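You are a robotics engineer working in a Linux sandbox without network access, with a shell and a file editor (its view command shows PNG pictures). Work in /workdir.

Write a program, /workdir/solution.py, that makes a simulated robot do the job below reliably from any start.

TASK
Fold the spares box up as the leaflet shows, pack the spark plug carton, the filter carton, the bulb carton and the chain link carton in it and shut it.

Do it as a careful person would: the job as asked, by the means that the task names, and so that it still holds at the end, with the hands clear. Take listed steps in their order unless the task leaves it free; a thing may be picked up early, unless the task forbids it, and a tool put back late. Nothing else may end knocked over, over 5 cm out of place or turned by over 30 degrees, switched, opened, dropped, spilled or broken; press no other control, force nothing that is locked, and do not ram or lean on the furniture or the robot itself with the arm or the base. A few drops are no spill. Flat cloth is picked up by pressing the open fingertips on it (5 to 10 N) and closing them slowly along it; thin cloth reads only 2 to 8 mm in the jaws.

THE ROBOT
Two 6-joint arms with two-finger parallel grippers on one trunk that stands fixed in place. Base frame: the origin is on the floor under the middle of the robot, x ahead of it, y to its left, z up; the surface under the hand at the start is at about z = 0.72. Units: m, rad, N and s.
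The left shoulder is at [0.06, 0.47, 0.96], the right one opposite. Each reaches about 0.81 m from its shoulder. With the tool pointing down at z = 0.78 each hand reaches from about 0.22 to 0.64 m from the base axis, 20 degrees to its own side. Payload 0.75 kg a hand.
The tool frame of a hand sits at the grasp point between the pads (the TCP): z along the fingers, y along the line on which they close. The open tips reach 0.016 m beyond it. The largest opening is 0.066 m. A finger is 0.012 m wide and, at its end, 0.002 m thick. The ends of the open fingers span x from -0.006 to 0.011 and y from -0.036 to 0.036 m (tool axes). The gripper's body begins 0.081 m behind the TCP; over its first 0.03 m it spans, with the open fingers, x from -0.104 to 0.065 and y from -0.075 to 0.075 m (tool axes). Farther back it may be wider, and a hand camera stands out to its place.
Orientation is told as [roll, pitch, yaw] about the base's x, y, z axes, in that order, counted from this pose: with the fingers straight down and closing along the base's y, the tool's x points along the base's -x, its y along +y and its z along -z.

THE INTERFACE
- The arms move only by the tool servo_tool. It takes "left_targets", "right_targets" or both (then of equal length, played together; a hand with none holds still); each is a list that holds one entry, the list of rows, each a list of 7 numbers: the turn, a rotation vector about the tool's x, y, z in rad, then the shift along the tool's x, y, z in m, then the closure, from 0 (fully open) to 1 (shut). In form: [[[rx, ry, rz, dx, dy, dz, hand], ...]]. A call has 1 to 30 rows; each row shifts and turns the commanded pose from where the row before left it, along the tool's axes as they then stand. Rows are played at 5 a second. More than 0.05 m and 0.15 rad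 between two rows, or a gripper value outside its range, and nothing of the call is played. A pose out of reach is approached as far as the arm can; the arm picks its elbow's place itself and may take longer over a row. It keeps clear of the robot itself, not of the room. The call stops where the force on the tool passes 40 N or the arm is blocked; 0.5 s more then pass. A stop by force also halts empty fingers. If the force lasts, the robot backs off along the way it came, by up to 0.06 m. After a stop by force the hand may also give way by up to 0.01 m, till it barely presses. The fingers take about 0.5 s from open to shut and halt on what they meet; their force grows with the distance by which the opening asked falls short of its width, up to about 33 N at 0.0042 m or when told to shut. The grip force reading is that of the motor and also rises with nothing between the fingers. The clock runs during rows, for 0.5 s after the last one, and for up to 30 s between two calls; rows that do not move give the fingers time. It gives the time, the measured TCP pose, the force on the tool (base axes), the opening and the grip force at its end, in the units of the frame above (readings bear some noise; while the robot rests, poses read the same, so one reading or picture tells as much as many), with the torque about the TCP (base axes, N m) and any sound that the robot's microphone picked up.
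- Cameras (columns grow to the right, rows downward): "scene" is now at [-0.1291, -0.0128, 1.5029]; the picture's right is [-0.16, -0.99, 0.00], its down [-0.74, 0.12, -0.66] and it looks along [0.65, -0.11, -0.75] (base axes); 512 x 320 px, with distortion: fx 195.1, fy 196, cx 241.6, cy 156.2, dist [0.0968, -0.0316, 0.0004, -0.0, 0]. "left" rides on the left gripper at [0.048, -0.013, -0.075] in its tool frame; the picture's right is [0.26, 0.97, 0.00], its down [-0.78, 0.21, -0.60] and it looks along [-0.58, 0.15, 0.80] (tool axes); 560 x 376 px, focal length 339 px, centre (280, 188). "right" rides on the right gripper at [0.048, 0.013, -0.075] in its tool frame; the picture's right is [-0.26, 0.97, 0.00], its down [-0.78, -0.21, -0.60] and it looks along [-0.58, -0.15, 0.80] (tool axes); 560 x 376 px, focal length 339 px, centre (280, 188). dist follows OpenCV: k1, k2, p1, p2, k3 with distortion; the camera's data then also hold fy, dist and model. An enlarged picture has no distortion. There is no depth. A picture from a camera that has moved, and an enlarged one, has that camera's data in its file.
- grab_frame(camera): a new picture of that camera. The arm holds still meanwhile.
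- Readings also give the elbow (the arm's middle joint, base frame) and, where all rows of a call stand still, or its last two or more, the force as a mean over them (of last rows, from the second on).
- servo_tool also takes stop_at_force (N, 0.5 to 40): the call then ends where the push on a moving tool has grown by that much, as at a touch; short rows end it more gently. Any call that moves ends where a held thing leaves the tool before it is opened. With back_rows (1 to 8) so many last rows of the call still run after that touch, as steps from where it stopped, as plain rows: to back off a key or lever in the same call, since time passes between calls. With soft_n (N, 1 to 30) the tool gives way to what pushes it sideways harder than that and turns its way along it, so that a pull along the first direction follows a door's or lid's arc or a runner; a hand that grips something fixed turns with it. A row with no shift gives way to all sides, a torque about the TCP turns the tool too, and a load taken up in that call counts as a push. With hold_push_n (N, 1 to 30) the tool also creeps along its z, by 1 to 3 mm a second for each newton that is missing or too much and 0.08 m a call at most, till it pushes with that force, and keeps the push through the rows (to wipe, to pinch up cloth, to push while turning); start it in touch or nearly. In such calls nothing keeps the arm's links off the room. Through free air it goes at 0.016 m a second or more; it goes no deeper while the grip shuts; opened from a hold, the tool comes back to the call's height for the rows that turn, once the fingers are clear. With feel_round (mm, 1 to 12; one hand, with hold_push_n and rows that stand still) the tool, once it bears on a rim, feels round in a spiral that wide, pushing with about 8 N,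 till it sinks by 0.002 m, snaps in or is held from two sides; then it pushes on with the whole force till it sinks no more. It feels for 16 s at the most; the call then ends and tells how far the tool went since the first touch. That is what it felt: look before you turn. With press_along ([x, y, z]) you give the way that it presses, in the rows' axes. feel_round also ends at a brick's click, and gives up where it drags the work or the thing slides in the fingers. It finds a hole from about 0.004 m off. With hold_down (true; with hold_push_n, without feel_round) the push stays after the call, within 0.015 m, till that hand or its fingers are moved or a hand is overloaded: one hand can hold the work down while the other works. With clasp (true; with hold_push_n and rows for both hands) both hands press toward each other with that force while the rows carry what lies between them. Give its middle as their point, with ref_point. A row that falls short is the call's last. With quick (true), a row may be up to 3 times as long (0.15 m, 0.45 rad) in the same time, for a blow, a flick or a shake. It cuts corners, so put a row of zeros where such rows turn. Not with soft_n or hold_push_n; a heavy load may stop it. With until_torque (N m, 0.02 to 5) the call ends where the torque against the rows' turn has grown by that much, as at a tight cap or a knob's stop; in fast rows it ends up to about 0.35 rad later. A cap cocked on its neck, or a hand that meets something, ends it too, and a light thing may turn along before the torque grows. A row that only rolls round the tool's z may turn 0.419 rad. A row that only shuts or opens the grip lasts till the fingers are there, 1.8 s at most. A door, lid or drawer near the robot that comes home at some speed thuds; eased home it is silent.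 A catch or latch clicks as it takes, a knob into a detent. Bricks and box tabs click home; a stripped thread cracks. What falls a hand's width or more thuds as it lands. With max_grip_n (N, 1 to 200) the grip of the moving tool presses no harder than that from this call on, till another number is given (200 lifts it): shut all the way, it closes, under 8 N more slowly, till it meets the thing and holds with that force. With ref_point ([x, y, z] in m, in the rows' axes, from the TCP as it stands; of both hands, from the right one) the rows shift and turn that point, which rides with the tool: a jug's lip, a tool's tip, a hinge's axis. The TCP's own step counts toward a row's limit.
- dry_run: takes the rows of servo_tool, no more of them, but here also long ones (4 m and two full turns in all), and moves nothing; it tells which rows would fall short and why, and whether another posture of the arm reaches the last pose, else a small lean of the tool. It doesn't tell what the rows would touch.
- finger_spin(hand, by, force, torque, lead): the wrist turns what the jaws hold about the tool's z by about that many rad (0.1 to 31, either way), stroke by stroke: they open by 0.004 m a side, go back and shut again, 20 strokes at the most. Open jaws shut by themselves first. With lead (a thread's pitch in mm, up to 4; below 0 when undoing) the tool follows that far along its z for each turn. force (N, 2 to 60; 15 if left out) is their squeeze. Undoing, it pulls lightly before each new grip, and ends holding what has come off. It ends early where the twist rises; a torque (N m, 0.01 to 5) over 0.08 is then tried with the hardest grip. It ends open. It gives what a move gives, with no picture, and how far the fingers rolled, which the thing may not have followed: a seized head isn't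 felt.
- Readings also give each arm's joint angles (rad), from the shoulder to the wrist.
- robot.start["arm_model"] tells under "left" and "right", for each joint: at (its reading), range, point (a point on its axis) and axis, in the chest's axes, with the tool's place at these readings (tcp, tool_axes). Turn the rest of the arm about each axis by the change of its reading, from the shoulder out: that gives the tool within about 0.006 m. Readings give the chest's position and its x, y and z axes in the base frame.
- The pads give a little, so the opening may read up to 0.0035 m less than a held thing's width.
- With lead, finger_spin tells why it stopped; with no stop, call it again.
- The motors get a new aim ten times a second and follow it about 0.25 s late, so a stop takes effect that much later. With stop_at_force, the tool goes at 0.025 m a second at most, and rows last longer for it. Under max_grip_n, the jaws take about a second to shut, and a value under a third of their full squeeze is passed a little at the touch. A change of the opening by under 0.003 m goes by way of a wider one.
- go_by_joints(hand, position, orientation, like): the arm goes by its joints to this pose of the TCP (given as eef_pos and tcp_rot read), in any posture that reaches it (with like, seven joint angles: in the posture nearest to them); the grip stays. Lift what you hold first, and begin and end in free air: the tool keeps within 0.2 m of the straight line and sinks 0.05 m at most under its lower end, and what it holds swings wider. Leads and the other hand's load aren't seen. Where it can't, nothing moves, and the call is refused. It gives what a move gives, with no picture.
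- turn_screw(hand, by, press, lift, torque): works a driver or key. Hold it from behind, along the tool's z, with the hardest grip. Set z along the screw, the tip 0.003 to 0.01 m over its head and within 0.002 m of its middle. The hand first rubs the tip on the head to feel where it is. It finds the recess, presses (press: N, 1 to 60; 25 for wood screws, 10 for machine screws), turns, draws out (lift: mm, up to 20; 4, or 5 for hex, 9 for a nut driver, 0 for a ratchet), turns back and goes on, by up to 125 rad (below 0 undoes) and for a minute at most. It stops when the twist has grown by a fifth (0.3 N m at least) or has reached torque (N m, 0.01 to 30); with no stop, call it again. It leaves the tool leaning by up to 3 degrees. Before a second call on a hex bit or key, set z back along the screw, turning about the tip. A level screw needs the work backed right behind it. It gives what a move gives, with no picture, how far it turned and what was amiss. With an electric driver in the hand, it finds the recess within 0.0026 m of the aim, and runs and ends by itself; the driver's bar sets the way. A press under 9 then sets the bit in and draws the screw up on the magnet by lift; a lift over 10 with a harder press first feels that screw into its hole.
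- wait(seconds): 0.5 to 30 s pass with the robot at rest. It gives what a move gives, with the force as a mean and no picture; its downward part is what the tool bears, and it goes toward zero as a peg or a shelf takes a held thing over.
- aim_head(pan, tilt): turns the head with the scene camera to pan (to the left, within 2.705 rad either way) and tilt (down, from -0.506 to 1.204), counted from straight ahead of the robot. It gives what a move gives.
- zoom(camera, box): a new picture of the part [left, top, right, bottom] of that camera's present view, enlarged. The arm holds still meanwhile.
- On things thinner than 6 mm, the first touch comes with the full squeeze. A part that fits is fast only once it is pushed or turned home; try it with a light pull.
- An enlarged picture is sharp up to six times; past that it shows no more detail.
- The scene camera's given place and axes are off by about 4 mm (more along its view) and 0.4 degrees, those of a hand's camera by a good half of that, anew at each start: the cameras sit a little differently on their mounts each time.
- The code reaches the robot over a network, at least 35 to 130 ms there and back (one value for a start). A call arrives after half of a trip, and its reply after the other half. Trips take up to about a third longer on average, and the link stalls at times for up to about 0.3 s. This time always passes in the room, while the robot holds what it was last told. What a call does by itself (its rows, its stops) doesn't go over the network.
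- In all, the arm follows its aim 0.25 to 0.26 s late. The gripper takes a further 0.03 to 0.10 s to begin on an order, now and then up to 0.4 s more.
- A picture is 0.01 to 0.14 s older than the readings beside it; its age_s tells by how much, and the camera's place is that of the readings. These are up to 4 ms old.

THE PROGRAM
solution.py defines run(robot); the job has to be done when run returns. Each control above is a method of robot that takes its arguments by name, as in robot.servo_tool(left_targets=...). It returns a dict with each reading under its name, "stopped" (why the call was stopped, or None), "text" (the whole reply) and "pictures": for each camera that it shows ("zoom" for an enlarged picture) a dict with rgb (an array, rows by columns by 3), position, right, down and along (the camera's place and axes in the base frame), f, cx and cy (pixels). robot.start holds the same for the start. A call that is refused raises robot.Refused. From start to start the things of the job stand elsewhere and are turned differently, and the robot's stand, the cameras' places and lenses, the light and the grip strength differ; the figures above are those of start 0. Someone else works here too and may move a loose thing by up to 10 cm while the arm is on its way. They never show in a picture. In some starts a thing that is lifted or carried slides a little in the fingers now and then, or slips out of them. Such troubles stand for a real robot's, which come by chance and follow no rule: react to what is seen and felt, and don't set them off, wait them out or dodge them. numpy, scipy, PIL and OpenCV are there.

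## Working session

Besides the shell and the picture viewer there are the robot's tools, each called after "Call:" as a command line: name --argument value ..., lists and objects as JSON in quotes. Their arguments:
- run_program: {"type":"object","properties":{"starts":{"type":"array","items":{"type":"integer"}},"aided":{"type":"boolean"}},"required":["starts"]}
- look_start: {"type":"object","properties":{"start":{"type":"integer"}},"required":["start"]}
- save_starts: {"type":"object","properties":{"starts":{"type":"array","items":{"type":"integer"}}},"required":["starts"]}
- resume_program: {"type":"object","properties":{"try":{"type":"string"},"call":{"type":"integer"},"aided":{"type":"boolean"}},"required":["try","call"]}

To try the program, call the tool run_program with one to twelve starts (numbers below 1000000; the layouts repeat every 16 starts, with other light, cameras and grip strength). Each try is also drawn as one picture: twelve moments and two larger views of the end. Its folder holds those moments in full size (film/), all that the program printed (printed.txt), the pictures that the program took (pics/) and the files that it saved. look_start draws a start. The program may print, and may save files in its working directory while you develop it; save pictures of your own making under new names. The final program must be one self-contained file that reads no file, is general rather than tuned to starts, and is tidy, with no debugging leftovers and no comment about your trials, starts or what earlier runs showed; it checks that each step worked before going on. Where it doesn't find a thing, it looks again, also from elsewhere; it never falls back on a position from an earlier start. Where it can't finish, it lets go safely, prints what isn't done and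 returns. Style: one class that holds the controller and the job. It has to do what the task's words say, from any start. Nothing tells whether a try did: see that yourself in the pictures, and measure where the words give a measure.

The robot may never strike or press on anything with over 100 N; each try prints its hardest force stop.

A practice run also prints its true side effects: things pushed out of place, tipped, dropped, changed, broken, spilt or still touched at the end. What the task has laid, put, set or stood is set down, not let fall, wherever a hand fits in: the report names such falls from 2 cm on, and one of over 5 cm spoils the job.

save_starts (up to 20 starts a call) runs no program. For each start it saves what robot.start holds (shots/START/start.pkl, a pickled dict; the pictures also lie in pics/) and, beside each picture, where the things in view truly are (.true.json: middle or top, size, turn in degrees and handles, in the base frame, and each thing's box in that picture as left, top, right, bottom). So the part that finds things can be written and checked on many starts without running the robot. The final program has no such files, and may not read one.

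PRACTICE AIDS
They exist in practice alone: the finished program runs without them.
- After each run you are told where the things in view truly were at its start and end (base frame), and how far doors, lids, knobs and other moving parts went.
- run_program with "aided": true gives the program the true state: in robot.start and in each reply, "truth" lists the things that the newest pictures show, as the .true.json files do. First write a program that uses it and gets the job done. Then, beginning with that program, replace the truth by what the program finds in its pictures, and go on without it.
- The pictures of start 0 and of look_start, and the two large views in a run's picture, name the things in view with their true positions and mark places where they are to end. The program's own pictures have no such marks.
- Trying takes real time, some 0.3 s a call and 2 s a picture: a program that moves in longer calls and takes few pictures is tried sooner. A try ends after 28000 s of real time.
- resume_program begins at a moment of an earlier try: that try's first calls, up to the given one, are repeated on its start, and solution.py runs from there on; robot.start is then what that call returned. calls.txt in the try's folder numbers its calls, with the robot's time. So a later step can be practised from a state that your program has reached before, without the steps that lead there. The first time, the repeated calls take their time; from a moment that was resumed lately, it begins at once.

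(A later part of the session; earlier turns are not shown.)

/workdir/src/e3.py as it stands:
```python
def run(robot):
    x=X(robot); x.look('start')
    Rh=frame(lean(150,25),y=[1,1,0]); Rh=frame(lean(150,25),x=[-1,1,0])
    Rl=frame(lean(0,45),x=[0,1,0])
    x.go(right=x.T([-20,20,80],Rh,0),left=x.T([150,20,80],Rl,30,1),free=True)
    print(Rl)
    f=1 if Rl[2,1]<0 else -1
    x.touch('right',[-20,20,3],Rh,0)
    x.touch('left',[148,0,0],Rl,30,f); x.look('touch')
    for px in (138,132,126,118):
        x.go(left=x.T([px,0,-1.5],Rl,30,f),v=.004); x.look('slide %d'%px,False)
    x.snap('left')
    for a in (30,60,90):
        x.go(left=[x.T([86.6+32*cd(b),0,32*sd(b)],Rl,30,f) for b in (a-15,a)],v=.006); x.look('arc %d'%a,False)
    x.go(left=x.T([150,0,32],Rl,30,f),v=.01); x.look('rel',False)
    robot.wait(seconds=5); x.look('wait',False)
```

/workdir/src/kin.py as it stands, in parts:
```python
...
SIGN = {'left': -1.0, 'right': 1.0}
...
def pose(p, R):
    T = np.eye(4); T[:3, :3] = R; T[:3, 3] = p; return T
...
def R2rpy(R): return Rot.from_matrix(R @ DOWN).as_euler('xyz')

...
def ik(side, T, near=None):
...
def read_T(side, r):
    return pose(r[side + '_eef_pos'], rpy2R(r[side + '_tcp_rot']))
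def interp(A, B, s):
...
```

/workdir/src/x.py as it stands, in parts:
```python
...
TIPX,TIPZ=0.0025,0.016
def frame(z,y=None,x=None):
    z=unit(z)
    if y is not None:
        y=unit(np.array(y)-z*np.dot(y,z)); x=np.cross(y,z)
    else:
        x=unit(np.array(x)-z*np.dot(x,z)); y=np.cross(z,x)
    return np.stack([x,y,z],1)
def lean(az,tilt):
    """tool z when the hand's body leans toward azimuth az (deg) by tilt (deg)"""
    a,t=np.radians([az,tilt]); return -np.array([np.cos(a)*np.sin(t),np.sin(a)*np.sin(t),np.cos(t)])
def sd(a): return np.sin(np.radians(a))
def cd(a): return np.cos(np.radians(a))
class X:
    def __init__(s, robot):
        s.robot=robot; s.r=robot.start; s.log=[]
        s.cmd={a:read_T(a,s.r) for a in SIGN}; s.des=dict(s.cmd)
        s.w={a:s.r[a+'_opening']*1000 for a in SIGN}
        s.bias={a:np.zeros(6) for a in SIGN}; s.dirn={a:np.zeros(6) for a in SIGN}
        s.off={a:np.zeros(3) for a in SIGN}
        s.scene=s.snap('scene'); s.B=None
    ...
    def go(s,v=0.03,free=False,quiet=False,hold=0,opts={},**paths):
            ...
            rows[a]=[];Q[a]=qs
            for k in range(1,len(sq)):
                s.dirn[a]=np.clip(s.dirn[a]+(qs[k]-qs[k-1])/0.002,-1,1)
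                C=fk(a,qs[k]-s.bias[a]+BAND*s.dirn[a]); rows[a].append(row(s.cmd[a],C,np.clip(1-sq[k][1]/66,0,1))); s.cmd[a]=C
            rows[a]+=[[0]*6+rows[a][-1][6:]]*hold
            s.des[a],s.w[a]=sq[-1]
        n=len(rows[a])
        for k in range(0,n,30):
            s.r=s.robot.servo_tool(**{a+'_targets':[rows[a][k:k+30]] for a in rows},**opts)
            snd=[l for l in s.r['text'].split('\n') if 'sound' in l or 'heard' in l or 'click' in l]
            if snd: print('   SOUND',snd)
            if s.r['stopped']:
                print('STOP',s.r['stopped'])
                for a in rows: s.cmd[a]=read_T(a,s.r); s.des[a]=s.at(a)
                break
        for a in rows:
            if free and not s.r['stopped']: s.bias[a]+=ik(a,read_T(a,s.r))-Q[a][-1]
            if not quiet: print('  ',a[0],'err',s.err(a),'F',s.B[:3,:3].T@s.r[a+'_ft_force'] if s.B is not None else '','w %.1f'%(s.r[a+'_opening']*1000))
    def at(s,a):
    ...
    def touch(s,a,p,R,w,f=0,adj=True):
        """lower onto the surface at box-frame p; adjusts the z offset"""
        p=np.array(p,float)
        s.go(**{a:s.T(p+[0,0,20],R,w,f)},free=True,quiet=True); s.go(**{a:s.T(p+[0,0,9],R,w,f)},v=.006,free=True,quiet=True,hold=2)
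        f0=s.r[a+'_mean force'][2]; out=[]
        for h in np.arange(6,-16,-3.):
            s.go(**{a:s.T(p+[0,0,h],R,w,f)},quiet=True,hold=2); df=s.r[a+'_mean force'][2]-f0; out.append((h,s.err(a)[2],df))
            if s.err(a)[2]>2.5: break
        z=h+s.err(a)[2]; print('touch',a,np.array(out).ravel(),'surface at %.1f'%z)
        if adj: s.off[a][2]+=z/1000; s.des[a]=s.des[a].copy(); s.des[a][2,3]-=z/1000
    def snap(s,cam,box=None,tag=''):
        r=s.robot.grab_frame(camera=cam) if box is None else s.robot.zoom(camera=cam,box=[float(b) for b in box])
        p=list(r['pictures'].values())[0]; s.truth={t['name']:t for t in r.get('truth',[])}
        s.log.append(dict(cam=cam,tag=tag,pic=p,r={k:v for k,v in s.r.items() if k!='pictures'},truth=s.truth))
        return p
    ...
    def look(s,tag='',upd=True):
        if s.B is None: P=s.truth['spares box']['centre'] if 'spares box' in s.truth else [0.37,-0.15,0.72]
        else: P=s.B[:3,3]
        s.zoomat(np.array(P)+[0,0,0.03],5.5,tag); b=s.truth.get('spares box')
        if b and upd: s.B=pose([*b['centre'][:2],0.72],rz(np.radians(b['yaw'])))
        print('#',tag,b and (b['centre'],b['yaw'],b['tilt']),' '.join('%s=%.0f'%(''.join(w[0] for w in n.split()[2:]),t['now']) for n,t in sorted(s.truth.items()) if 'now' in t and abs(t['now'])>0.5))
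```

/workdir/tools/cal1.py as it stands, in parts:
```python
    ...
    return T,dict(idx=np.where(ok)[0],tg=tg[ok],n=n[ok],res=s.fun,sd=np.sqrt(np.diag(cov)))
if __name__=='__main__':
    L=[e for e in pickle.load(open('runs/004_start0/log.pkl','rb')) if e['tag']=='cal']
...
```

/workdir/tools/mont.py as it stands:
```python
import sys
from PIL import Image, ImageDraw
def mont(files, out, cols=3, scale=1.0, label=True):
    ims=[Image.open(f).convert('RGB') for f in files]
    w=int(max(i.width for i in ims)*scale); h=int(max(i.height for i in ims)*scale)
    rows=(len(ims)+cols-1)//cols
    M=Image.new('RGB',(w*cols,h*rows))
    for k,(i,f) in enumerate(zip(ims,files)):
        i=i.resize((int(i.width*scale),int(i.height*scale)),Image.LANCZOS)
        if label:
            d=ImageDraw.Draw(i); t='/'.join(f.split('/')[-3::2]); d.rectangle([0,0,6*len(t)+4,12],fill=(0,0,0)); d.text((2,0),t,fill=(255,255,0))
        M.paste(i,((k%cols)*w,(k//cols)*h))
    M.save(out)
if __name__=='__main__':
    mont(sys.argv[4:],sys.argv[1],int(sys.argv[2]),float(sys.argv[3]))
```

Call:
run_program --starts '[11]' --aided true

```text
start 11: the program crashed; ended at 0 s after 2 calls; force stops 0; side effects: none; picture: runs/006_start11/film.png
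truly, at the start (base frame, m): spares box middle [0.389, -0.078, 0.721], turned 121.0 degrees; spark plug carton middle [0.49, 0.171, 0.731], turned -122.0 degrees; spares box inside top [0.388, -0.079, 0.723], turned 121.0 degrees; filter carton middle [0.587, 0.135, 0.731], turned 105.0 degrees; bulb carton middle [0.659, 0.181, 0.73], turned 16.0 degrees; chain link carton middle [0.605, 0.259, 0.729], turned -91.0 degrees; spares box right side middle [0.332, 0.017, 0.721], turned to -0.0 degrees (shut 90.0, open 0.0); spares box back wall middle [0.307, -0.127, 0.721], turned to -0.0 degrees (shut 90.0, open 0.0); spares box right back ear middle [0.251, -0.033, 0.721], turned to 0.0 degrees (shut 90.0, open 0.0); spares box front wall middle [0.471, -0.028, 0.721], turned to -0.0 degrees (shut 90.0, open 0.0); spares box right front ear middle [0.416, 0.067, 0.721], turned to -0.0 degrees (shut 90.0, open 0.0); spares box wall top middle [0.495, -0.014, 0.721], turned to -0.0 degrees (shut 90.0, open 0.0); spares box left side middle [0.447, -0.172, 0.721], turned to 0.0 degrees (shut 90.0, open 0.0); spares box inner wall middle [0.518, 0.0, 0.721], turned to -0.0 degrees (shut 90.0, open 0.0); spares box lid middle [0.23, -0.174, 0.721], turned to -0.0 degrees (shut 90.0, open 0.0); spares box left back ear middle [0.365, -0.222, 0.721], turned to 0.0 degrees (shut 90.0, open 0.0)
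truly, at the end (base frame, m): spares box middle [0.389, -0.078, 0.721], turned 121.0 degrees; spark plug carton middle [0.49, 0.171, 0.731], turned -122.0 degrees; spares box inside top [0.388, -0.079, 0.723], turned 121.0 degrees; filter carton middle [0.587, 0.135, 0.731], turned 105.0 degrees; bulb carton middle [0.659, 0.181, 0.73], turned 16.0 degrees; chain link carton middle [0.605, 0.259, 0.729], turned -91.0 degrees; spares box right side middle [0.332, 0.017, 0.721], turned to -0.0 degrees (shut 90.0, open 0.0); spares box back wall middle [0.307, -0.127, 0.721], turned to -0.0 degrees (shut 90.0, open 0.0); spares box right back ear middle [0.251, -0.033, 0.721], turned to 0.0 degrees (shut 90.0, open 0.0); spares box front wall middle [0.471, -0.028, 0.721], turned to -0.0 degrees (shut 90.0, open 0.0); spares box right front ear middle [0.416, 0.067, 0.721], turned to -0.0 degrees (shut 90.0, open 0.0); spares box wall top middle [0.495, -0.014, 0.721], turned to -0.0 degrees (shut 90.0, open 0.0); spares box left side middle [0.447, -0.172, 0.721], turned to 0.0 degrees (shut 90.0, open 0.0); spares box lid middle [0.23, -0.174, 0.721], turned to -0.0 degrees (shut 90.0, open 0.0); spares box inner wall middle [0.518, 0.0, 0.721], turned to -0.0 degrees (shut 90.0, open 0.0); spares box left back ear middle [0.365, -0.222, 0.721], turned to 0.0 degrees (shut 90.0, open 0.0)
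truly, parts that move: spares box right side turns from 90 (shut) to 0 (open) degrees: -0 at the start, -0 to -0 on the way, -0 at the end; spares box back wall turns from 90 (shut) to 0 (open) degrees: -0 at the start, -0 to -0 on the way, -0 at the end; spares box right back ear turns from 90 (shut) to 0 (open) degrees: 0 at the start, 0 to 0 on the way, 0 at the end; spares box front wall turns from 90 (shut) to 0 (open) degrees: -0 at the start, -0 to -0 on the way, -0 at the end; spares box right front ear turns from 90 (shut) to 0 (open) degrees: -0 at the start, -0 to -0 on the way, -0 at the end; spares box wall top turns from 90 (shut) to 0 (open) degrees: -0 at the start, -0 to -0 on the way, -0 at the end; spares box left side turns from 90 (shut) to 0 (open) degrees: 0 at the start, 0 to 0 on the way, 0 at the end; spares box inner wall turns from 90 (shut) to 0 (open) degrees: -0 at the start, -0 to -0 on the way, -0 at the end
# start ([0.389, -0.078, 0.721], 121.0, 0) 
Traceback (most recent call last):
  File "solution.py", line 155, in run
    x.go(right=x.T([-20,20,80],Rh,0),left=x.T([150,20,80],Rl,30,1),free=True)
    ~~~~^^^^^^^^^^^^^^^^^^^^^^^^^^^^^^^^^^^^^^^^^^^^^^^^^^^^^^^^^^^^^^^^^^^^^
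  File "solution.py", line 101, in go
    if (qs<LIMITS[:,0]).any() or (qs>LIMITS[:,1]).any() or abs(np.diff(qs,axis=0)).max()>1: raise RuntimeError(a+' limits %s %s'%(qs.min(0),qs.max(0)))
                                                                                            ^^^^^^^^^^^^^^^^^^^^^^^^^^^^^^^^^^^^^^^^^^^^^^^^^^^^^^^^^^^
RuntimeError: left limits [-1.1  0.1  1.7 -2.9  0.1 -1. ] [-0.6  0.4  2.1  2.9  1.4  1.7]
```

```bash
cd /workdir; cat > tools/mock.py <<'EOF'
"""Kinematic stand-in for the robot: checks reach and row sizes of solution.py offline."""
import sys,runpy,json,glob; sys.path.insert(0,'src')
from kin import *
class Mock:
    class Refused(Exception): pass
    def __init__(s,n):
        s.start=pickle.load(open(f'shots/{n}/start.pkl','rb')); s.T={a:read_T(a,s.start) for a in SIGN}; s.g={a:0 for a in SIGN}
        tr={}
        for f in glob.glob(f'shots/{n}/pics/*.true.json'):
            for t in json.load(open(f))['things']: tr[t['name']]=t
        s.truth=list(tr.values()); s.start['truth']=s.truth; s.t=0; s.qs={a:[] for a in SIGN}
    def rep(s):
        r=dict(s.start,text='',pictures={})
        for a in SIGN:
            T=s.T[a].copy(); w=(1-s.g[a])*.033
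            low=min((T@[.0025,y,.016,1])[2] for y in (w,-w)); T[2,3]+=max(0,.72-low)
            r[a+'_eef_pos']=T[:3,3]; r[a+'_tcp_rot']=R2rpy(T[:3,:3]); r[a+'_opening']=2*w; r[a+'_mean force']=r[a+'_ft_force']=[0,0,2700*max(0,.72-low)]
        return r
    def servo_tool(s,**k):
        for a in SIGN:
            R=k.get(a+'_targets',[[]])[0]; assert len(R)<=30
            for r in R:
                assert np.linalg.norm(r[:3])<=.15 and np.linalg.norm(r[3:6])<=.05 and 0<=r[6]<=1,r
                s.T[a]=s.T[a]@pose(r[3:6],Rot.from_rotvec(r[:3]).as_matrix()); s.g[a]=r[6]; s.qs[a].append(ik(a,s.T[a]))
        s.t+=.5+.2*max(len(k.get(a+'_targets',[[]])[0]) for a in SIGN)
        return s.rep()
    def wait(s,seconds): return s.rep()
    def grab_frame(s,camera,**k): return dict(pictures={camera:s.start['pictures'][camera]},truth=s.truth)
    zoom=grab_frame
if __name__=='__main__':
    import io,contextlib,os
    m=Mock(int(sys.argv[1])); o=io.StringIO(); g=runpy.run_path('solution.py'); os.chdir('tmp')
    try:
        with contextlib.redirect_stdout(o): g['run'](m)
    except Exception:
        import traceback; print(o.getvalue()[-300:]); print(traceback.format_exc()[-900:])
    print('t',m.t)
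    for a in SIGN:
        q=np.array([q for q in m.qs[a] if q is not None])
        if len(q): print(a,np.round(q.min(0),2),np.round(q.max(0),2))
EOF
sed -i 's/lean(0,45)/lean(0,28)/; s/lean(150,25)/lean(170,20)/g' src/e3.py; cat src/kin.py src/x.py src/e3.py > solution.py; python3 tools/mock.py 11
```

```text
t 27.2
left [-1.1  0.1  1.6 -0.1  0.1 -1.7] [-0.7  0.7  1.9  0.1  1.3 -0.7]
right [ 0.7  0.5  1.1  0.   0.7 -1. ] [1.  0.8 1.6 0.5 1.4 0.8]
```

Call:
run_program --starts '[11]' --aided true

```text
start 11: the program ran to its end; ended at 40 s after 38 calls; force stops 2, the hardest at 44 N; side effects: none; picture: runs/007_start11/film.png
truly, at the start (base frame, m): spares box middle [0.389, -0.078, 0.721], turned 121.0 degrees; spark plug carton middle [0.49, 0.171, 0.731], turned -122.0 degrees; spares box inside top [0.388, -0.079, 0.723], turned 121.0 degrees; filter carton middle [0.587, 0.135, 0.731], turned 105.0 degrees; bulb carton middle [0.659, 0.181, 0.73], turned 16.0 degrees; chain link carton middle [0.605, 0.259, 0.729], turned -91.0 degrees; spares box right side middle [0.332, 0.017, 0.721], turned to -0.0 degrees (shut 90.0, open 0.0); spares box back wall middle [0.307, -0.127, 0.721], turned to -0.0 degrees (shut 90.0, open 0.0); spares box right back ear middle [0.251, -0.033, 0.721], turned to 0.0 degrees (shut 90.0, open 0.0); spares box front wall middle [0.471, -0.028, 0.721], turned to -0.0 degrees (shut 90.0, open 0.0); spares box right front ear middle [0.416, 0.067, 0.721], turned to -0.0 degrees (shut 90.0, open 0.0); spares box wall top middle [0.495, -0.014, 0.721], turned to -0.0 degrees (shut 90.0, open 0.0); spares box left side middle [0.447, -0.172, 0.721], turned to 0.0 degrees (shut 90.0, open 0.0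); spares box inner wall middle [0.518, 0.0, 0.721], turned to -0.0 degrees (shut 90.0, open 0.0); spares box lid middle [0.23, -0.174, 0.721], turned to -0.0 degrees (shut 90.0, open 0.0); spares box left back ear middle [0.365, -0.222, 0.721], turned to 0.0 degrees (shut 90.0, open 0.0)
truly, at the end (base frame, m): spares box middle [0.391, -0.077, 0.721], turned 121.0 degrees; spark plug carton middle [0.49, 0.171, 0.731], turned -122.0 degrees; spares box inside top [0.389, -0.078, 0.723], turned 121.0 degrees; filter carton middle [0.587, 0.135, 0.731], turned 105.0 degrees; bulb carton middle [0.659, 0.181, 0.73], turned 16.0 degrees; chain link carton middle [0.605, 0.259, 0.729], turned -91.0 degrees; spares box right side middle [0.333, 0.018, 0.721], turned to -0.0 degrees (shut 90.0, open 0.0); spares box back wall middle [0.309, -0.127, 0.722], turned to 0.0 degrees (shut 90.0, open 0.0); spares box left side middle [0.449, -0.171, 0.722], turned to 0.0 degrees (shut 90.0, open 0.0); spares box right back ear middle [0.252, -0.032, 0.722], turned to 0.1 degrees (shut 90.0, open 0.0); spares box right front ear middle [0.416, 0.068, 0.722], turned to 0.1 degrees (shut 90.0, open 0.0); spares box front wall middle [0.472, -0.027, 0.722], turned to 0.0 degrees (shut 90.0, open 0.0); spares box left back ear middle [0.367, -0.221, 0.722], turned to 0.0 degrees (shut 90.0, open 0.0); spares box wall top middle [0.496, -0.013, 0.722], turned to -0.0 degrees (shut 90.0, open 0.0); spares box left front ear middle [0.532, -0.12, 0.722], turned to -0.0 degrees (shut 90.0, open 0.0); spares box inner wall middle [0.519, 0.002, 0.722], turned to -0.0 degrees (shut 90.0, open 0.0)
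truly, parts that move: spares box right side turns from 90 (shut) to 0 (open) degrees: -0 at the start, -0 to -0 on the way, -0 at the end; spares box back wall turns from 90 (shut) to 0 (open) degrees: -0 at the start, -0 to -0 on the way, 0 at the end; spares box right back ear turns from 90 (shut) to 0 (open) degrees: 0 at the start, 0 to 0.1 on the way, 0.1 at the end; spares box front wall turns from 90 (shut) to 0 (open) degrees: -0 at the start, -0 to -0 on the way, 0 at the end; spares box right front ear turns from 90 (shut) to 0 (open) degrees: -0 at the start, -0 to 0.1 on the way, 0.1 at the end; spares box wall top turns from 90 (shut) to 0 (open) degrees: -0 at the start, -0 to -0 on the way, -0 at the end; spares box left side turns from 90 (shut) to 0 (open) degrees: 0 at the start, 0 to 0 on the way, 0 at the end; spares box inner wall turns from 90 (shut) to 0 (open) degrees: -0 at the start, -0 to -0 on the way, -0 at the end
# start ([0.389, -0.078, 0.721], 121.0, 0) 
   r err [1.1 0.3 0.3] F [ 0.5 -1.1  2.7] w 0.0
   l err [ 0.5 -2.  -2.3] F [ 5.  -0.9  2. ] w 30.1
[[ 0.   0.9 -0.5]
 [ 1.   0.  -0. ]
 [ 0.  -0.5 -0.9]]
touch right [ 6.   1.4 -0.1  3.   2.  -0.2  0.   4.8  3.1] surface at 4.8
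touch left [  6.    0.1  -0.3   3.   -0.9   0.1   0.   -0.6   0.3  -3.   -0.7   0.5  -6.   -1.5   0.4  -9.   -0.8   0.5 -12.    1.1   3.3 -15.    3.9   6.2] surface at -11.1
# touch ([0.39, -0.077, 0.721], 121.0, 0) 
   l err [ 0.6 -2.   2. ] F [7.7 0.3 8.3] w 30.1
# slide 138 ([0.39, -0.077, 0.721], 121.0, 0) 
   l err [ 3.5 -1.6  1.7] F [13.2  1.4 12.3] w 30.6
# slide 132 ([0.39, -0.077, 0.721], 121.0, 0) 
   l err [ 8.5 -1.5  1.5] F [26.9  1.  22.6] w 31.6
# slide 126 ([0.39, -0.077, 0.721], 121.0, 0) 
STOP stopped in row 2 (left hand): the force on the tool passed its limit at 44 N (the readings are from after the stop); the commanded pose is now the measured one
   l err [0. 0. 0.] F [-1.2  0.5  2.4] w 34.8
# slide 118 ([0.391, -0.077, 0.721], 121.0, 0) 
   l err [ 19.7  -0.2 -15.4] F [11.9  0.4 -6.9] w 32.9
# arc 30 ([0.391, -0.077, 0.721], 121.0, 0) 
   l err [ 30.7   0.8 -24.3] F [24.1  0.2 -4.5] w 33.1
# arc 60 ([0.391, -0.077, 0.721], 121.0, 0) 
STOP stopped in row 4 (left hand): the force on the tool passed its limit at 40 N (the readings are from after the stop); the commanded pose is now the measured one
   l err [0. 0. 0.] F [-3.1  0.6 -0.9] w 48.9
# arc 90 ([0.391, -0.077, 0.721], 121.0, 0) 
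   l err [ 5.3  0.9 -2.1] F [-6.5  0.8 -4. ] w 30.3
# rel ([0.391, -0.077, 0.721], 121.0, 0) 
# wait ([0.391, -0.077, 0.721], 121.0, 0)
```

```bash
cd /workdir; cat > tools/last.sh <<'EOF'
#!/bin/bash
# usage: last.sh [glob] [cols] [scale]  -> prints log, montage of the newest run
R=$(ls -d runs/* | sort -V | tail -1); echo $R; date
python3 tools/mont.py tmp/m.png ${2:-3} ${3:-1} $(ls $R/pics/${1:-*zoom}.png | grep -v /000_)
EOF
chmod +x tools/last.sh; tools/last.sh; head -c 1500 runs/007*/printed.txt
```

```text
runs/007_start11
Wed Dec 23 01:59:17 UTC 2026
# start ([0.389, -0.078, 0.721], 121.0, 0) 
   r err [1.1 0.3 0.3] F [ 0.5 -1.1  2.7] w 0.0
   l err [ 0.5 -2.  -2.3] F [ 5.  -0.9  2. ] w 30.1
[[ 0.   0.9 -0.5]
 [ 1.   0.  -0. ]
 [ 0.  -0.5 -0.9]]
touch right [ 6.   1.4 -0.1  3.   2.  -0.2  0.   4.8  3.1] surface at 4.8
touch left [  6.    0.1  -0.3   3.   -0.9   0.1   0.   -0.6   0.3  -3.   -0.7   0.5  -6.   -1.5   0.4  -9.   -0.8   0.5 -12.    1.1   3.3 -15.    3.9   6.2] surface at -11.1
# touch ([0.39, -0.077, 0.721], 121.0, 0) 
   l err [ 0.6 -2.   2. ] F [7.7 0.3 8.3] w 30.1
# slide 138 ([0.39, -0.077, 0.721], 121.0, 0) 
   l err [ 3.5 -1.6  1.7] F [13.2  1.4 12.3] w 30.6
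# slide 132 ([0.39, -0.077, 0.721], 121.0, 0) 
   l err [ 8.5 -1.5  1.5] F [26.9  1.  22.6] w 31.6
# slide 126 ([0.39, -0.077, 0.721], 121.0, 0) 
STOP stopped in row 2 (left hand): the force on the tool passed its limit at 44 N (the readings are from after the stop); the commanded pose is now the measured one
   l err [0. 0. 0.] F [-1.2  0.5  2.4] w 34.8
# slide 118 ([0.391, -0.077, 0.721], 121.0, 0) 
   l err [ 19.7  -0.2 -15.4] F [11.9  0.4 -6.9] w 32.9
# arc 30 ([0.391, -0.077, 0.721], 121.0, 0) 
   l err [ 30.7   0.8 -24.3] F [24.1  0.2 -4.5] w 33.1
# arc 60 ([0.391, -0.077, 0.721], 121.0, 0) 
STOP stopped in row 4 (left hand): the force on the tool passed its limit at 40 N (the readings are from after the stop); the commanded pose is now the measured one
   l err [0. 0. 0.] F [-3.1  0.6 -0.9] w 48.9
# arc 90 ([0.391, -0.077, 0.721], 121.0, 0) 
 
```

View /workdir/tmp/m.png

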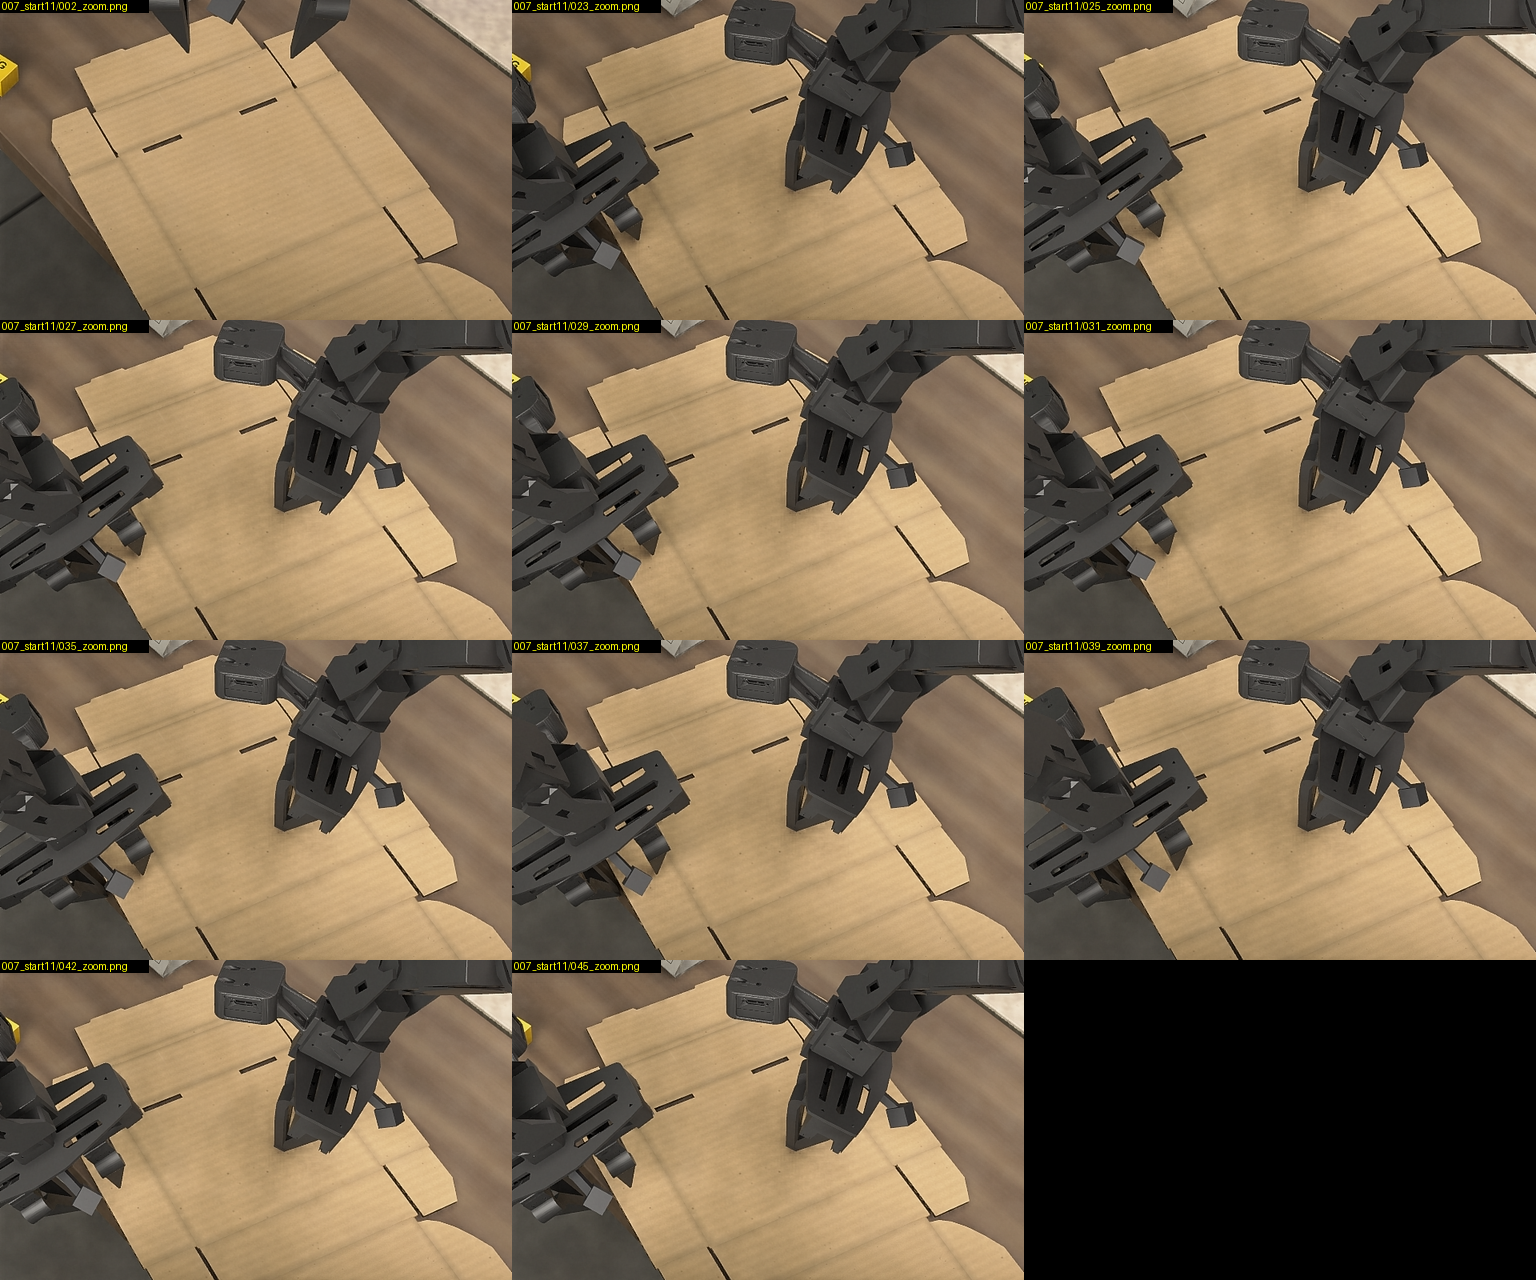

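```bash
cd /workdir; cat > src/e3.py <<'EOF'
def run(robot):
    x=X(robot); x.look('start')
    Rh=frame(lean(0,25),x=[0,1,0])
    Rl=frame(lean(180,42),x=[0,1,0])
    f=1 if Rl[2,1]<0 else -1
    x.go(left=x.T([40,0,80],Rh,0),right=x.T([-150,0,80],Rl,30,f),free=True)
    x.touch('left',[40,0,3],Rh,0); x.go(left=x.T([40,0,-3],Rh,0))
    x.touch('right',[-148,0,0],Rl,30,f); x.look('touch')
    for px in (138,132,126):
        x.go(right=x.T([-px,0,-1],Rl,30,f),v=.004); x.look('slide %d'%px,False)
    for a in (30,60,90):
        x.go(right=[x.T([-86.6-36*cd(b),0,36*sd(b)],Rl,30,f) for b in (a-15,a)],v=.006); x.look('arc %d'%a,False)
    x.go(right=x.T([-150,0,32],Rl,30,f),v=.01); x.look('rel',False)
    robot.wait(seconds=5); x.look('wait',False)
EOF
cat src/kin.py src/x.py src/e3.py > solution.py;  python3 tools/mock.py 11
```

```text
t 26.8
left [-1.   0.1  1.3 -0.1  0.5 -1.6] [-0.7  0.9  1.7 -0.   1.3 -0.7]
right [ 0.3  0.5  1.2  0.1  1.1 -0.7] [0.9 0.9 1.5 0.8 1.4 0.9]
```

Call:
run_program --starts '[11]' --aided true

```text
start 11: the program ran to its end; ended at 33 s after 31 calls; force stops 0; side effects: kit box is still touched; picture: runs/008_start11/film.png
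truly, at the start (base frame, m): spares box middle [0.389, -0.078, 0.721], turned 121.0 degrees; spark plug carton middle [0.49, 0.171, 0.731], turned -122.0 degrees; spares box inside top [0.388, -0.079, 0.723], turned 121.0 degrees; filter carton middle [0.587, 0.135, 0.731], turned 105.0 degrees; bulb carton middle [0.659, 0.181, 0.73], turned 16.0 degrees; chain link carton middle [0.605, 0.259, 0.729], turned -91.0 degrees; spares box right side middle [0.332, 0.017, 0.721], turned to -0.0 degrees (shut 90.0, open 0.0); spares box back wall middle [0.307, -0.127, 0.721], turned to -0.0 degrees (shut 90.0, open 0.0); spares box right back ear middle [0.251, -0.033, 0.721], turned to 0.0 degrees (shut 90.0, open 0.0); spares box front wall middle [0.471, -0.028, 0.721], turned to -0.0 degrees (shut 90.0, open 0.0); spares box right front ear middle [0.416, 0.067, 0.721], turned to -0.0 degrees (shut 90.0, open 0.0); spares box wall top middle [0.495, -0.014, 0.721], turned to -0.0 degrees (shut 90.0, open 0.0); spares box left side middle [0.447, -0.172, 0.721], turned to 0.0 degrees (shut 90.0, open 0.0); spares box inner wall middle [0.518, 0.0, 0.721], turned to -0.0 degrees (shut 90.0, open 0.0); spares box lid middle [0.23, -0.174, 0.721], turned to -0.0 degrees (shut 90.0, open 0.0); spares box left back ear middle [0.365, -0.222, 0.721], turned to 0.0 degrees (shut 90.0, open 0.0)
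truly, at the end (base frame, m): spares box middle [0.392, -0.082, 0.721], turned 121.0 degrees; spark plug carton middle [0.49, 0.171, 0.731], turned -122.0 degrees; spares box inside top [0.39, -0.083, 0.723], turned 121.0 degrees; filter carton middle [0.587, 0.135, 0.731], turned 105.0 degrees; bulb carton middle [0.659, 0.181, 0.73], turned 16.0 degrees; chain link carton middle [0.605, 0.259, 0.729], turned -91.0 degrees; spares box left side middle [0.449, -0.177, 0.721], turned to 0.0 degrees (shut 90.0, open 0.0); spares box right side middle [0.335, 0.013, 0.721], turned to 0.0 degrees (shut 90.0, open 0.0); spares box back wall middle [0.31, -0.132, 0.721], turned to 0.0 degrees (shut 90.0, open 0.0); spares box front wall middle [0.474, -0.033, 0.721], turned to 0.0 degrees (shut 90.0, open 0.0); spares box left back ear middle [0.367, -0.226, 0.722], turned to 0.0 degrees (shut 90.0, open 0.0); spares box right back ear middle [0.253, -0.037, 0.722], turned to 0.0 degrees (shut 90.0, open 0.0); spares box left front ear middle [0.532, -0.127, 0.722], turned to -0.0 degrees (shut 90.0, open 0.0); spares box right front ear middle [0.418, 0.063, 0.722], turned to -0.0 degrees (shut 90.0, open 0.0); spares box wall top middle [0.497, -0.019, 0.722], turned to -0.0 degrees (shut 90.0, open 0.0); spares box inner wall middle [0.52, -0.005, 0.722], turned to -0.0 degrees (shut 90.0, open 0.0)
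truly, parts that move: spares box right side turns from 90 (shut) to 0 (open) degrees: -0 at the start, -0 to -0 on the way, 0 at the end; spares box back wall turns from 90 (shut) to 0 (open) degrees: -0 at the start, -0 to -0 on the way, 0 at the end; spares box right back ear turns from 90 (shut) to 0 (open) degrees: 0 at the start, 0 to 0 on the way, 0 at the end; spares box front wall turns from 90 (shut) to 0 (open) degrees: -0 at the start, -0 to -0 on the way, 0 at the end; spares box right front ear turns from 90 (shut) to 0 (open) degrees: -0 at the start, -0 to -0 on the way, -0 at the end; spares box wall top turns from 90 (shut) to 0 (open) degrees: -0 at the start, -0 to -0 on the way, -0 at the end; spares box left side turns from 90 (shut) to 0 (open) degrees: 0 at the start, 0 to 0 on the way, 0 at the end; spares box inner wall turns from 90 (shut) to 0 (open) degrees: -0 at the start, -0 to -0 on the way, -0 at the end
# start ([0.389, -0.078, 0.721], 121.0, 0) 
   l err [ 0.5 -0.7 -3.5] F [ 7.4 -0.3  1.7] w 0.0
   r err [ 2.   0.8 -0.3] F [2.  7.9 2.1] w 30.1
touch left [ 6.  -1.4  0.1  3.  -0.9  0.2  0.   1.5  2.8 -3.   4.3  4.5] surface at 1.3
   l err [-3.1  0.7  6. ] F [10.2 -0.4  7.7] w 0.0
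touch right [6.  0.9 1.4 3.  3.7 7. ] surface at 6.7
# touch ([0.391, -0.082, 0.721], 121.0, 0) 
   r err [-4.4 -1.5  1.4] F [-2.9 -4.3 -1. ] w 30.1
# slide 138 ([0.391, -0.082, 0.721], 121.0, 0) 
   r err [-4.5 -2.3  1.3] F [-3.5 -6.3 -1.2] w 30.1
# slide 132 ([0.391, -0.082, 0.721], 121.0, 0) 
   r err [-10.4  -3.1   1.3] F [-5.1 -6.7 -1.6] w 30.1
# slide 126 ([0.391, -0.082, 0.721], 121.0, 0) 
   r err [ 0.8  2.6 -3. ] F [-1.8 -7.8 -5.5] w 30.1
# arc 30 ([0.392, -0.082, 0.721], 121.0, 0) 
   r err [-1.2  1.  -2.7] F [-1.5 -7.9 -4.4] w 30.1
# arc 60 ([0.392, -0.082, 0.721], 121.0, 0) 
   r err [-0.9  0.6 -3.2] F [-2.3 -8.4 -4.6] w 30.1
# arc 90 ([0.392, -0.082, 0.721], 121.0, 0) 
   r err [-1.1  0.5 -0.1] F [2.3 8.1 3.3] w 30.1
# rel ([0.392, -0.082, 0.721], 121.0, 0) 
# wait ([0.392, -0.082, 0.721], 121.0, 0)
```

```bash
cd /workdir; tools/last.sh '*zoom' 4 0.75
```

```text
runs/008_start11
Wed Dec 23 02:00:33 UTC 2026
```

View /workdir/tmp/m.png

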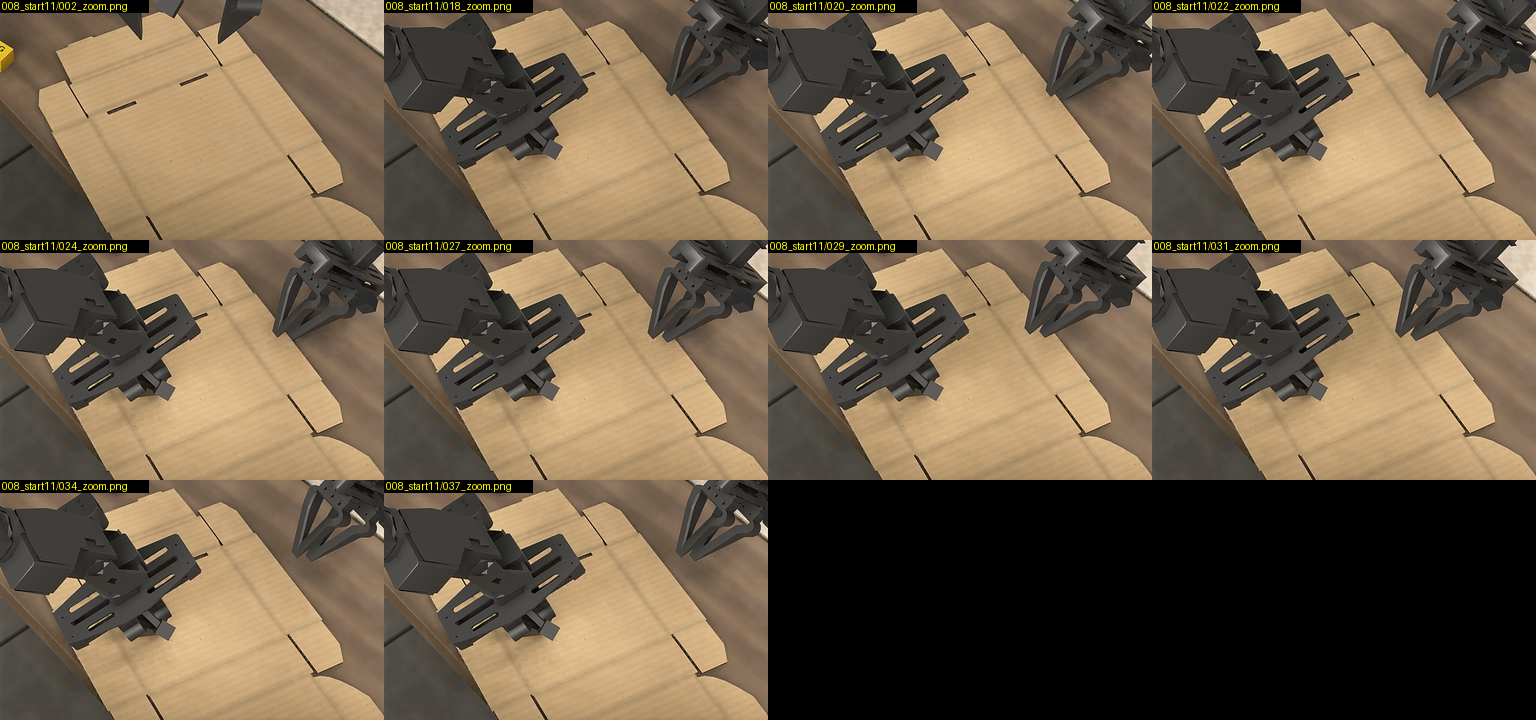

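```bash
cd /workdir; cat >> src/x.py <<'EOF'
    def tipzoom(s,a,f=0,z=4):
        c=s.robot.start['pictures'][a]; P=(read_T(a,s.robot.start)@[TIPX,f*s.w[a]/2000,TIPZ,1])[:3]; d=P-c['position']
        u,v=c['cx']+c['f']*(d@c['right'])/(d@c['along']),c['cy']+c['f']*(d@c['down'])/(d@c['along'])
        return s.snap(a,[u-280/z,v-188/z,u+280/z,v+188/z])
EOF
cat > src/e3.py <<'EOF'
def run(robot):
    x=X(robot); x.look('start')
    Rh=frame(lean(0,25),x=[0,1,0])
    Rl=frame(lean(180,42),x=[0,1,0])
    f=1 if Rl[2,1]<0 else -1
    x.go(left=x.T([40,0,80],Rh,0),right=x.T([-150,0,80],Rl,30,f),free=True,quiet=True)
    x.touch('left',[40,0,3],Rh,0); x.go(left=x.T([40,0,-8],Rh,0))
    for tilt,w,px in ((58,66,128),(42,30,118),(25,30,118)):
        Rl=frame(lean(180,tilt),x=[0,1,0])
        x.touch('right',[-150,0,0],Rl,w,f); x.look('touch')
        x.go(right=x.T([-px,0,-1.5],Rl,w,f),v=.004); x.tipzoom('right',f)
        x.go(right=x.T([-px,0,6],Rl,w,f),v=.001); x.tipzoom('right',f)
        x.go(right=x.T([-px,0,14],Rl,w,f),v=.002); x.look('up')
        x.go(right=x.T([-150,0,20],Rl,w,f),v=.01,quiet=True)
EOF
cat src/kin.py src/x.py src/e3.py > solution.py;  python3 tools/mock.py 11
```

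```text
t 51.900000000000006
left [-1.   0.1  1.3 -0.1  0.5 -1.6] [-0.7  0.9  1.7 -0.   1.3 -0.7]
right [ 0.2  0.5  1.2  0.1  0.9 -0.8] [0.9 1.  1.5 1.  1.4 0.9]
```

Call:
run_program --starts '[11]' --aided true

```text
start 11: the program ran to its end; ended at 58 s after 52 calls; force stops 0; side effects: kit box is still touched; picture: runs/009_start11/film.png
truly, at the start (base frame, m): spares box middle [0.389, -0.078, 0.721], turned 121.0 degrees; spark plug carton middle [0.49, 0.171, 0.731], turned -122.0 degrees; spares box inside top [0.388, -0.079, 0.723], turned 121.0 degrees; filter carton middle [0.587, 0.135, 0.731], turned 105.0 degrees; bulb carton middle [0.659, 0.181, 0.73], turned 16.0 degrees; chain link carton middle [0.605, 0.259, 0.729], turned -91.0 degrees; spares box right side middle [0.332, 0.017, 0.721], turned to -0.0 degrees (shut 90.0, open 0.0); spares box back wall middle [0.307, -0.127, 0.721], turned to -0.0 degrees (shut 90.0, open 0.0); spares box right back ear middle [0.251, -0.033, 0.721], turned to 0.0 degrees (shut 90.0, open 0.0); spares box front wall middle [0.471, -0.028, 0.721], turned to -0.0 degrees (shut 90.0, open 0.0); spares box right front ear middle [0.416, 0.067, 0.721], turned to -0.0 degrees (shut 90.0, open 0.0); spares box wall top middle [0.495, -0.014, 0.721], turned to -0.0 degrees (shut 90.0, open 0.0); spares box left side middle [0.447, -0.172, 0.721], turned to 0.0 degrees (shut 90.0, open 0.0); spares box inner wall middle [0.518, 0.0, 0.721], turned to -0.0 degrees (shut 90.0, open 0.0); spares box lid middle [0.23, -0.174, 0.721], turned to -0.0 degrees (shut 90.0, open 0.0); spares box left back ear middle [0.365, -0.222, 0.721], turned to 0.0 degrees (shut 90.0, open 0.0)
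truly, at the end (base frame, m): spares box middle [0.393, -0.085, 0.721], turned 121.0 degrees; spark plug carton middle [0.49, 0.171, 0.731], turned -122.0 degrees; spares box inside top [0.391, -0.086, 0.723], turned 121.0 degrees; filter carton middle [0.587, 0.135, 0.731], turned 105.0 degrees; bulb carton middle [0.659, 0.181, 0.73], turned 16.0 degrees; chain link carton middle [0.605, 0.259, 0.729], turned -91.0 degrees; spares box left side middle [0.449, -0.18, 0.721], turned to 0.0 degrees (shut 90.0, open 0.0); spares box right side middle [0.336, 0.01, 0.722], turned to 0.1 degrees (shut 90.0, open 0.0); spares box back wall middle [0.31, -0.134, 0.721], turned to 0.0 degrees (shut 90.0, open 0.0); spares box left front ear middle [0.533, -0.13, 0.722], turned to 0.0 degrees (shut 90.0, open 0.0); spares box front wall middle [0.475, -0.036, 0.722], turned to 0.0 degrees (shut 90.0, open 0.0); spares box left back ear middle [0.367, -0.228, 0.722], turned to 0.2 degrees (shut 90.0, open 0.0); spares box right back ear middle [0.254, -0.038, 0.722], turned to 0.0 degrees (shut 90.0, open 0.0); spares box right front ear middle [0.42, 0.06, 0.722], turned to -0.0 degrees (shut 90.0, open 0.0); spares box wall top middle [0.499, -0.022, 0.722], turned to -0.0 degrees (shut 90.0, open 0.0); spares box inner wall middle [0.522, -0.008, 0.722], turned to -0.0 degrees (shut 90.0, open 0.0)
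truly, parts that move: spares box right side turns from 90 (shut) to 0 (open) degrees: -0 at the start, -0 to 0.1 on the way, 0.1 at the end; spares box back wall turns from 90 (shut) to 0 (open) degrees: -0 at the start, -0 to -0 on the way, 0 at the end; spares box right back ear turns from 90 (shut) to 0 (open) degrees: 0 at the start, 0 to 0 on the way, 0 at the end; spares box front wall turns from 90 (shut) to 0 (open) degrees: -0 at the start, -0 to -0 on the way, 0 at the end; spares box right front ear turns from 90 (shut) to 0 (open) degrees: -0 at the start, -0 to -0 on the way, -0 at the end; spares box wall top turns from 90 (shut) to 0 (open) degrees: -0 at the start, -0 to -0 on the way, -0 at the end; spares box left side turns from 90 (shut) to 0 (open) degrees: 0 at the start, 0 to 2.5 on the way, 0 at the end; spares box inner wall turns from 90 (shut) to 0 (open) degrees: -0 at the start, -0 to -0 on the way, -0 at the end
# start ([0.389, -0.078, 0.721], 121.0, 0) 
touch left [ 6.  -0.5  0.1  3.  -0.6  0.2  0.   1.6  2.5 -3.   4.3  5.1] surface at 1.3
   l err [-6.  -0.3 10.8] F [ 9.6 -0.5 11.4] w 0.0
touch right [6.  2.2 2.3 3.  4.9 6. ] surface at 7.9
# touch ([0.392, -0.083, 0.721], 121.0, 0) 
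   r err [-11.1  -2.5   1.9] F [-6.  -6.1 -2.4] w 65.8
   r err [-10.1   0.2  -2.9] F [-4.4 -8.8 -6.7] w 66.0
   r err [ 2.5  3.1 -2.4] F [-2.6 -7.5 -4.6] w 66.0
# up ([0.392, -0.084, 0.721], 121.0, 0) ls=1
touch right [ 6.   0.7 -0.5  3.  -0.1 -0.3  0.  -0.5 -0.  -3.   1.7  1.6 -6.   4.6  6.7] surface at -1.4
# touch ([0.392, -0.084, 0.721], 121.0, 0) ls=1
   r err [-18.4  -2.1   1.8] F [-7.9 -5.9 -0.6] w 30.7
   r err [ 0.9  3.4 -1.6] F [-1.4 -6.4 -4.6] w 30.3
   r err [ 2.2  3.2 -3.1] F [-0.7 -7.2 -5. ] w 30.3
# up ([0.392, -0.084, 0.721], 121.0, 0) 
touch right [ 6.   0.7  0.2  3.   1.6 -0.   0.   1.5 -0.  -3.   2.1  0.5 -6.   3.5  3.2] surface at -2.5
# touch ([0.393, -0.085, 0.721], 121.0, 0) 
   r err [-16.5  -4.1   1.2] F [-6.1 -6.3 -1.9] w 31.0
   r err [ 0.9  1.4 -2. ] F [-0.3 -6.8 -4.6] w 30.3
   r err [ 1.6  1.3 -2.2] F [-0.5 -6.7 -4.8] w 30.3
# up ([0.393, -0.085, 0.721], 121.0, 0)
```

```bash
cd /workdir; R=$(ls -d runs/* | tail -1); python3 tools/mont.py tmp/m.png 4 0.7 $(ls $R/pics/*zoom.png | tail -12)
```

```text
(no output)
```

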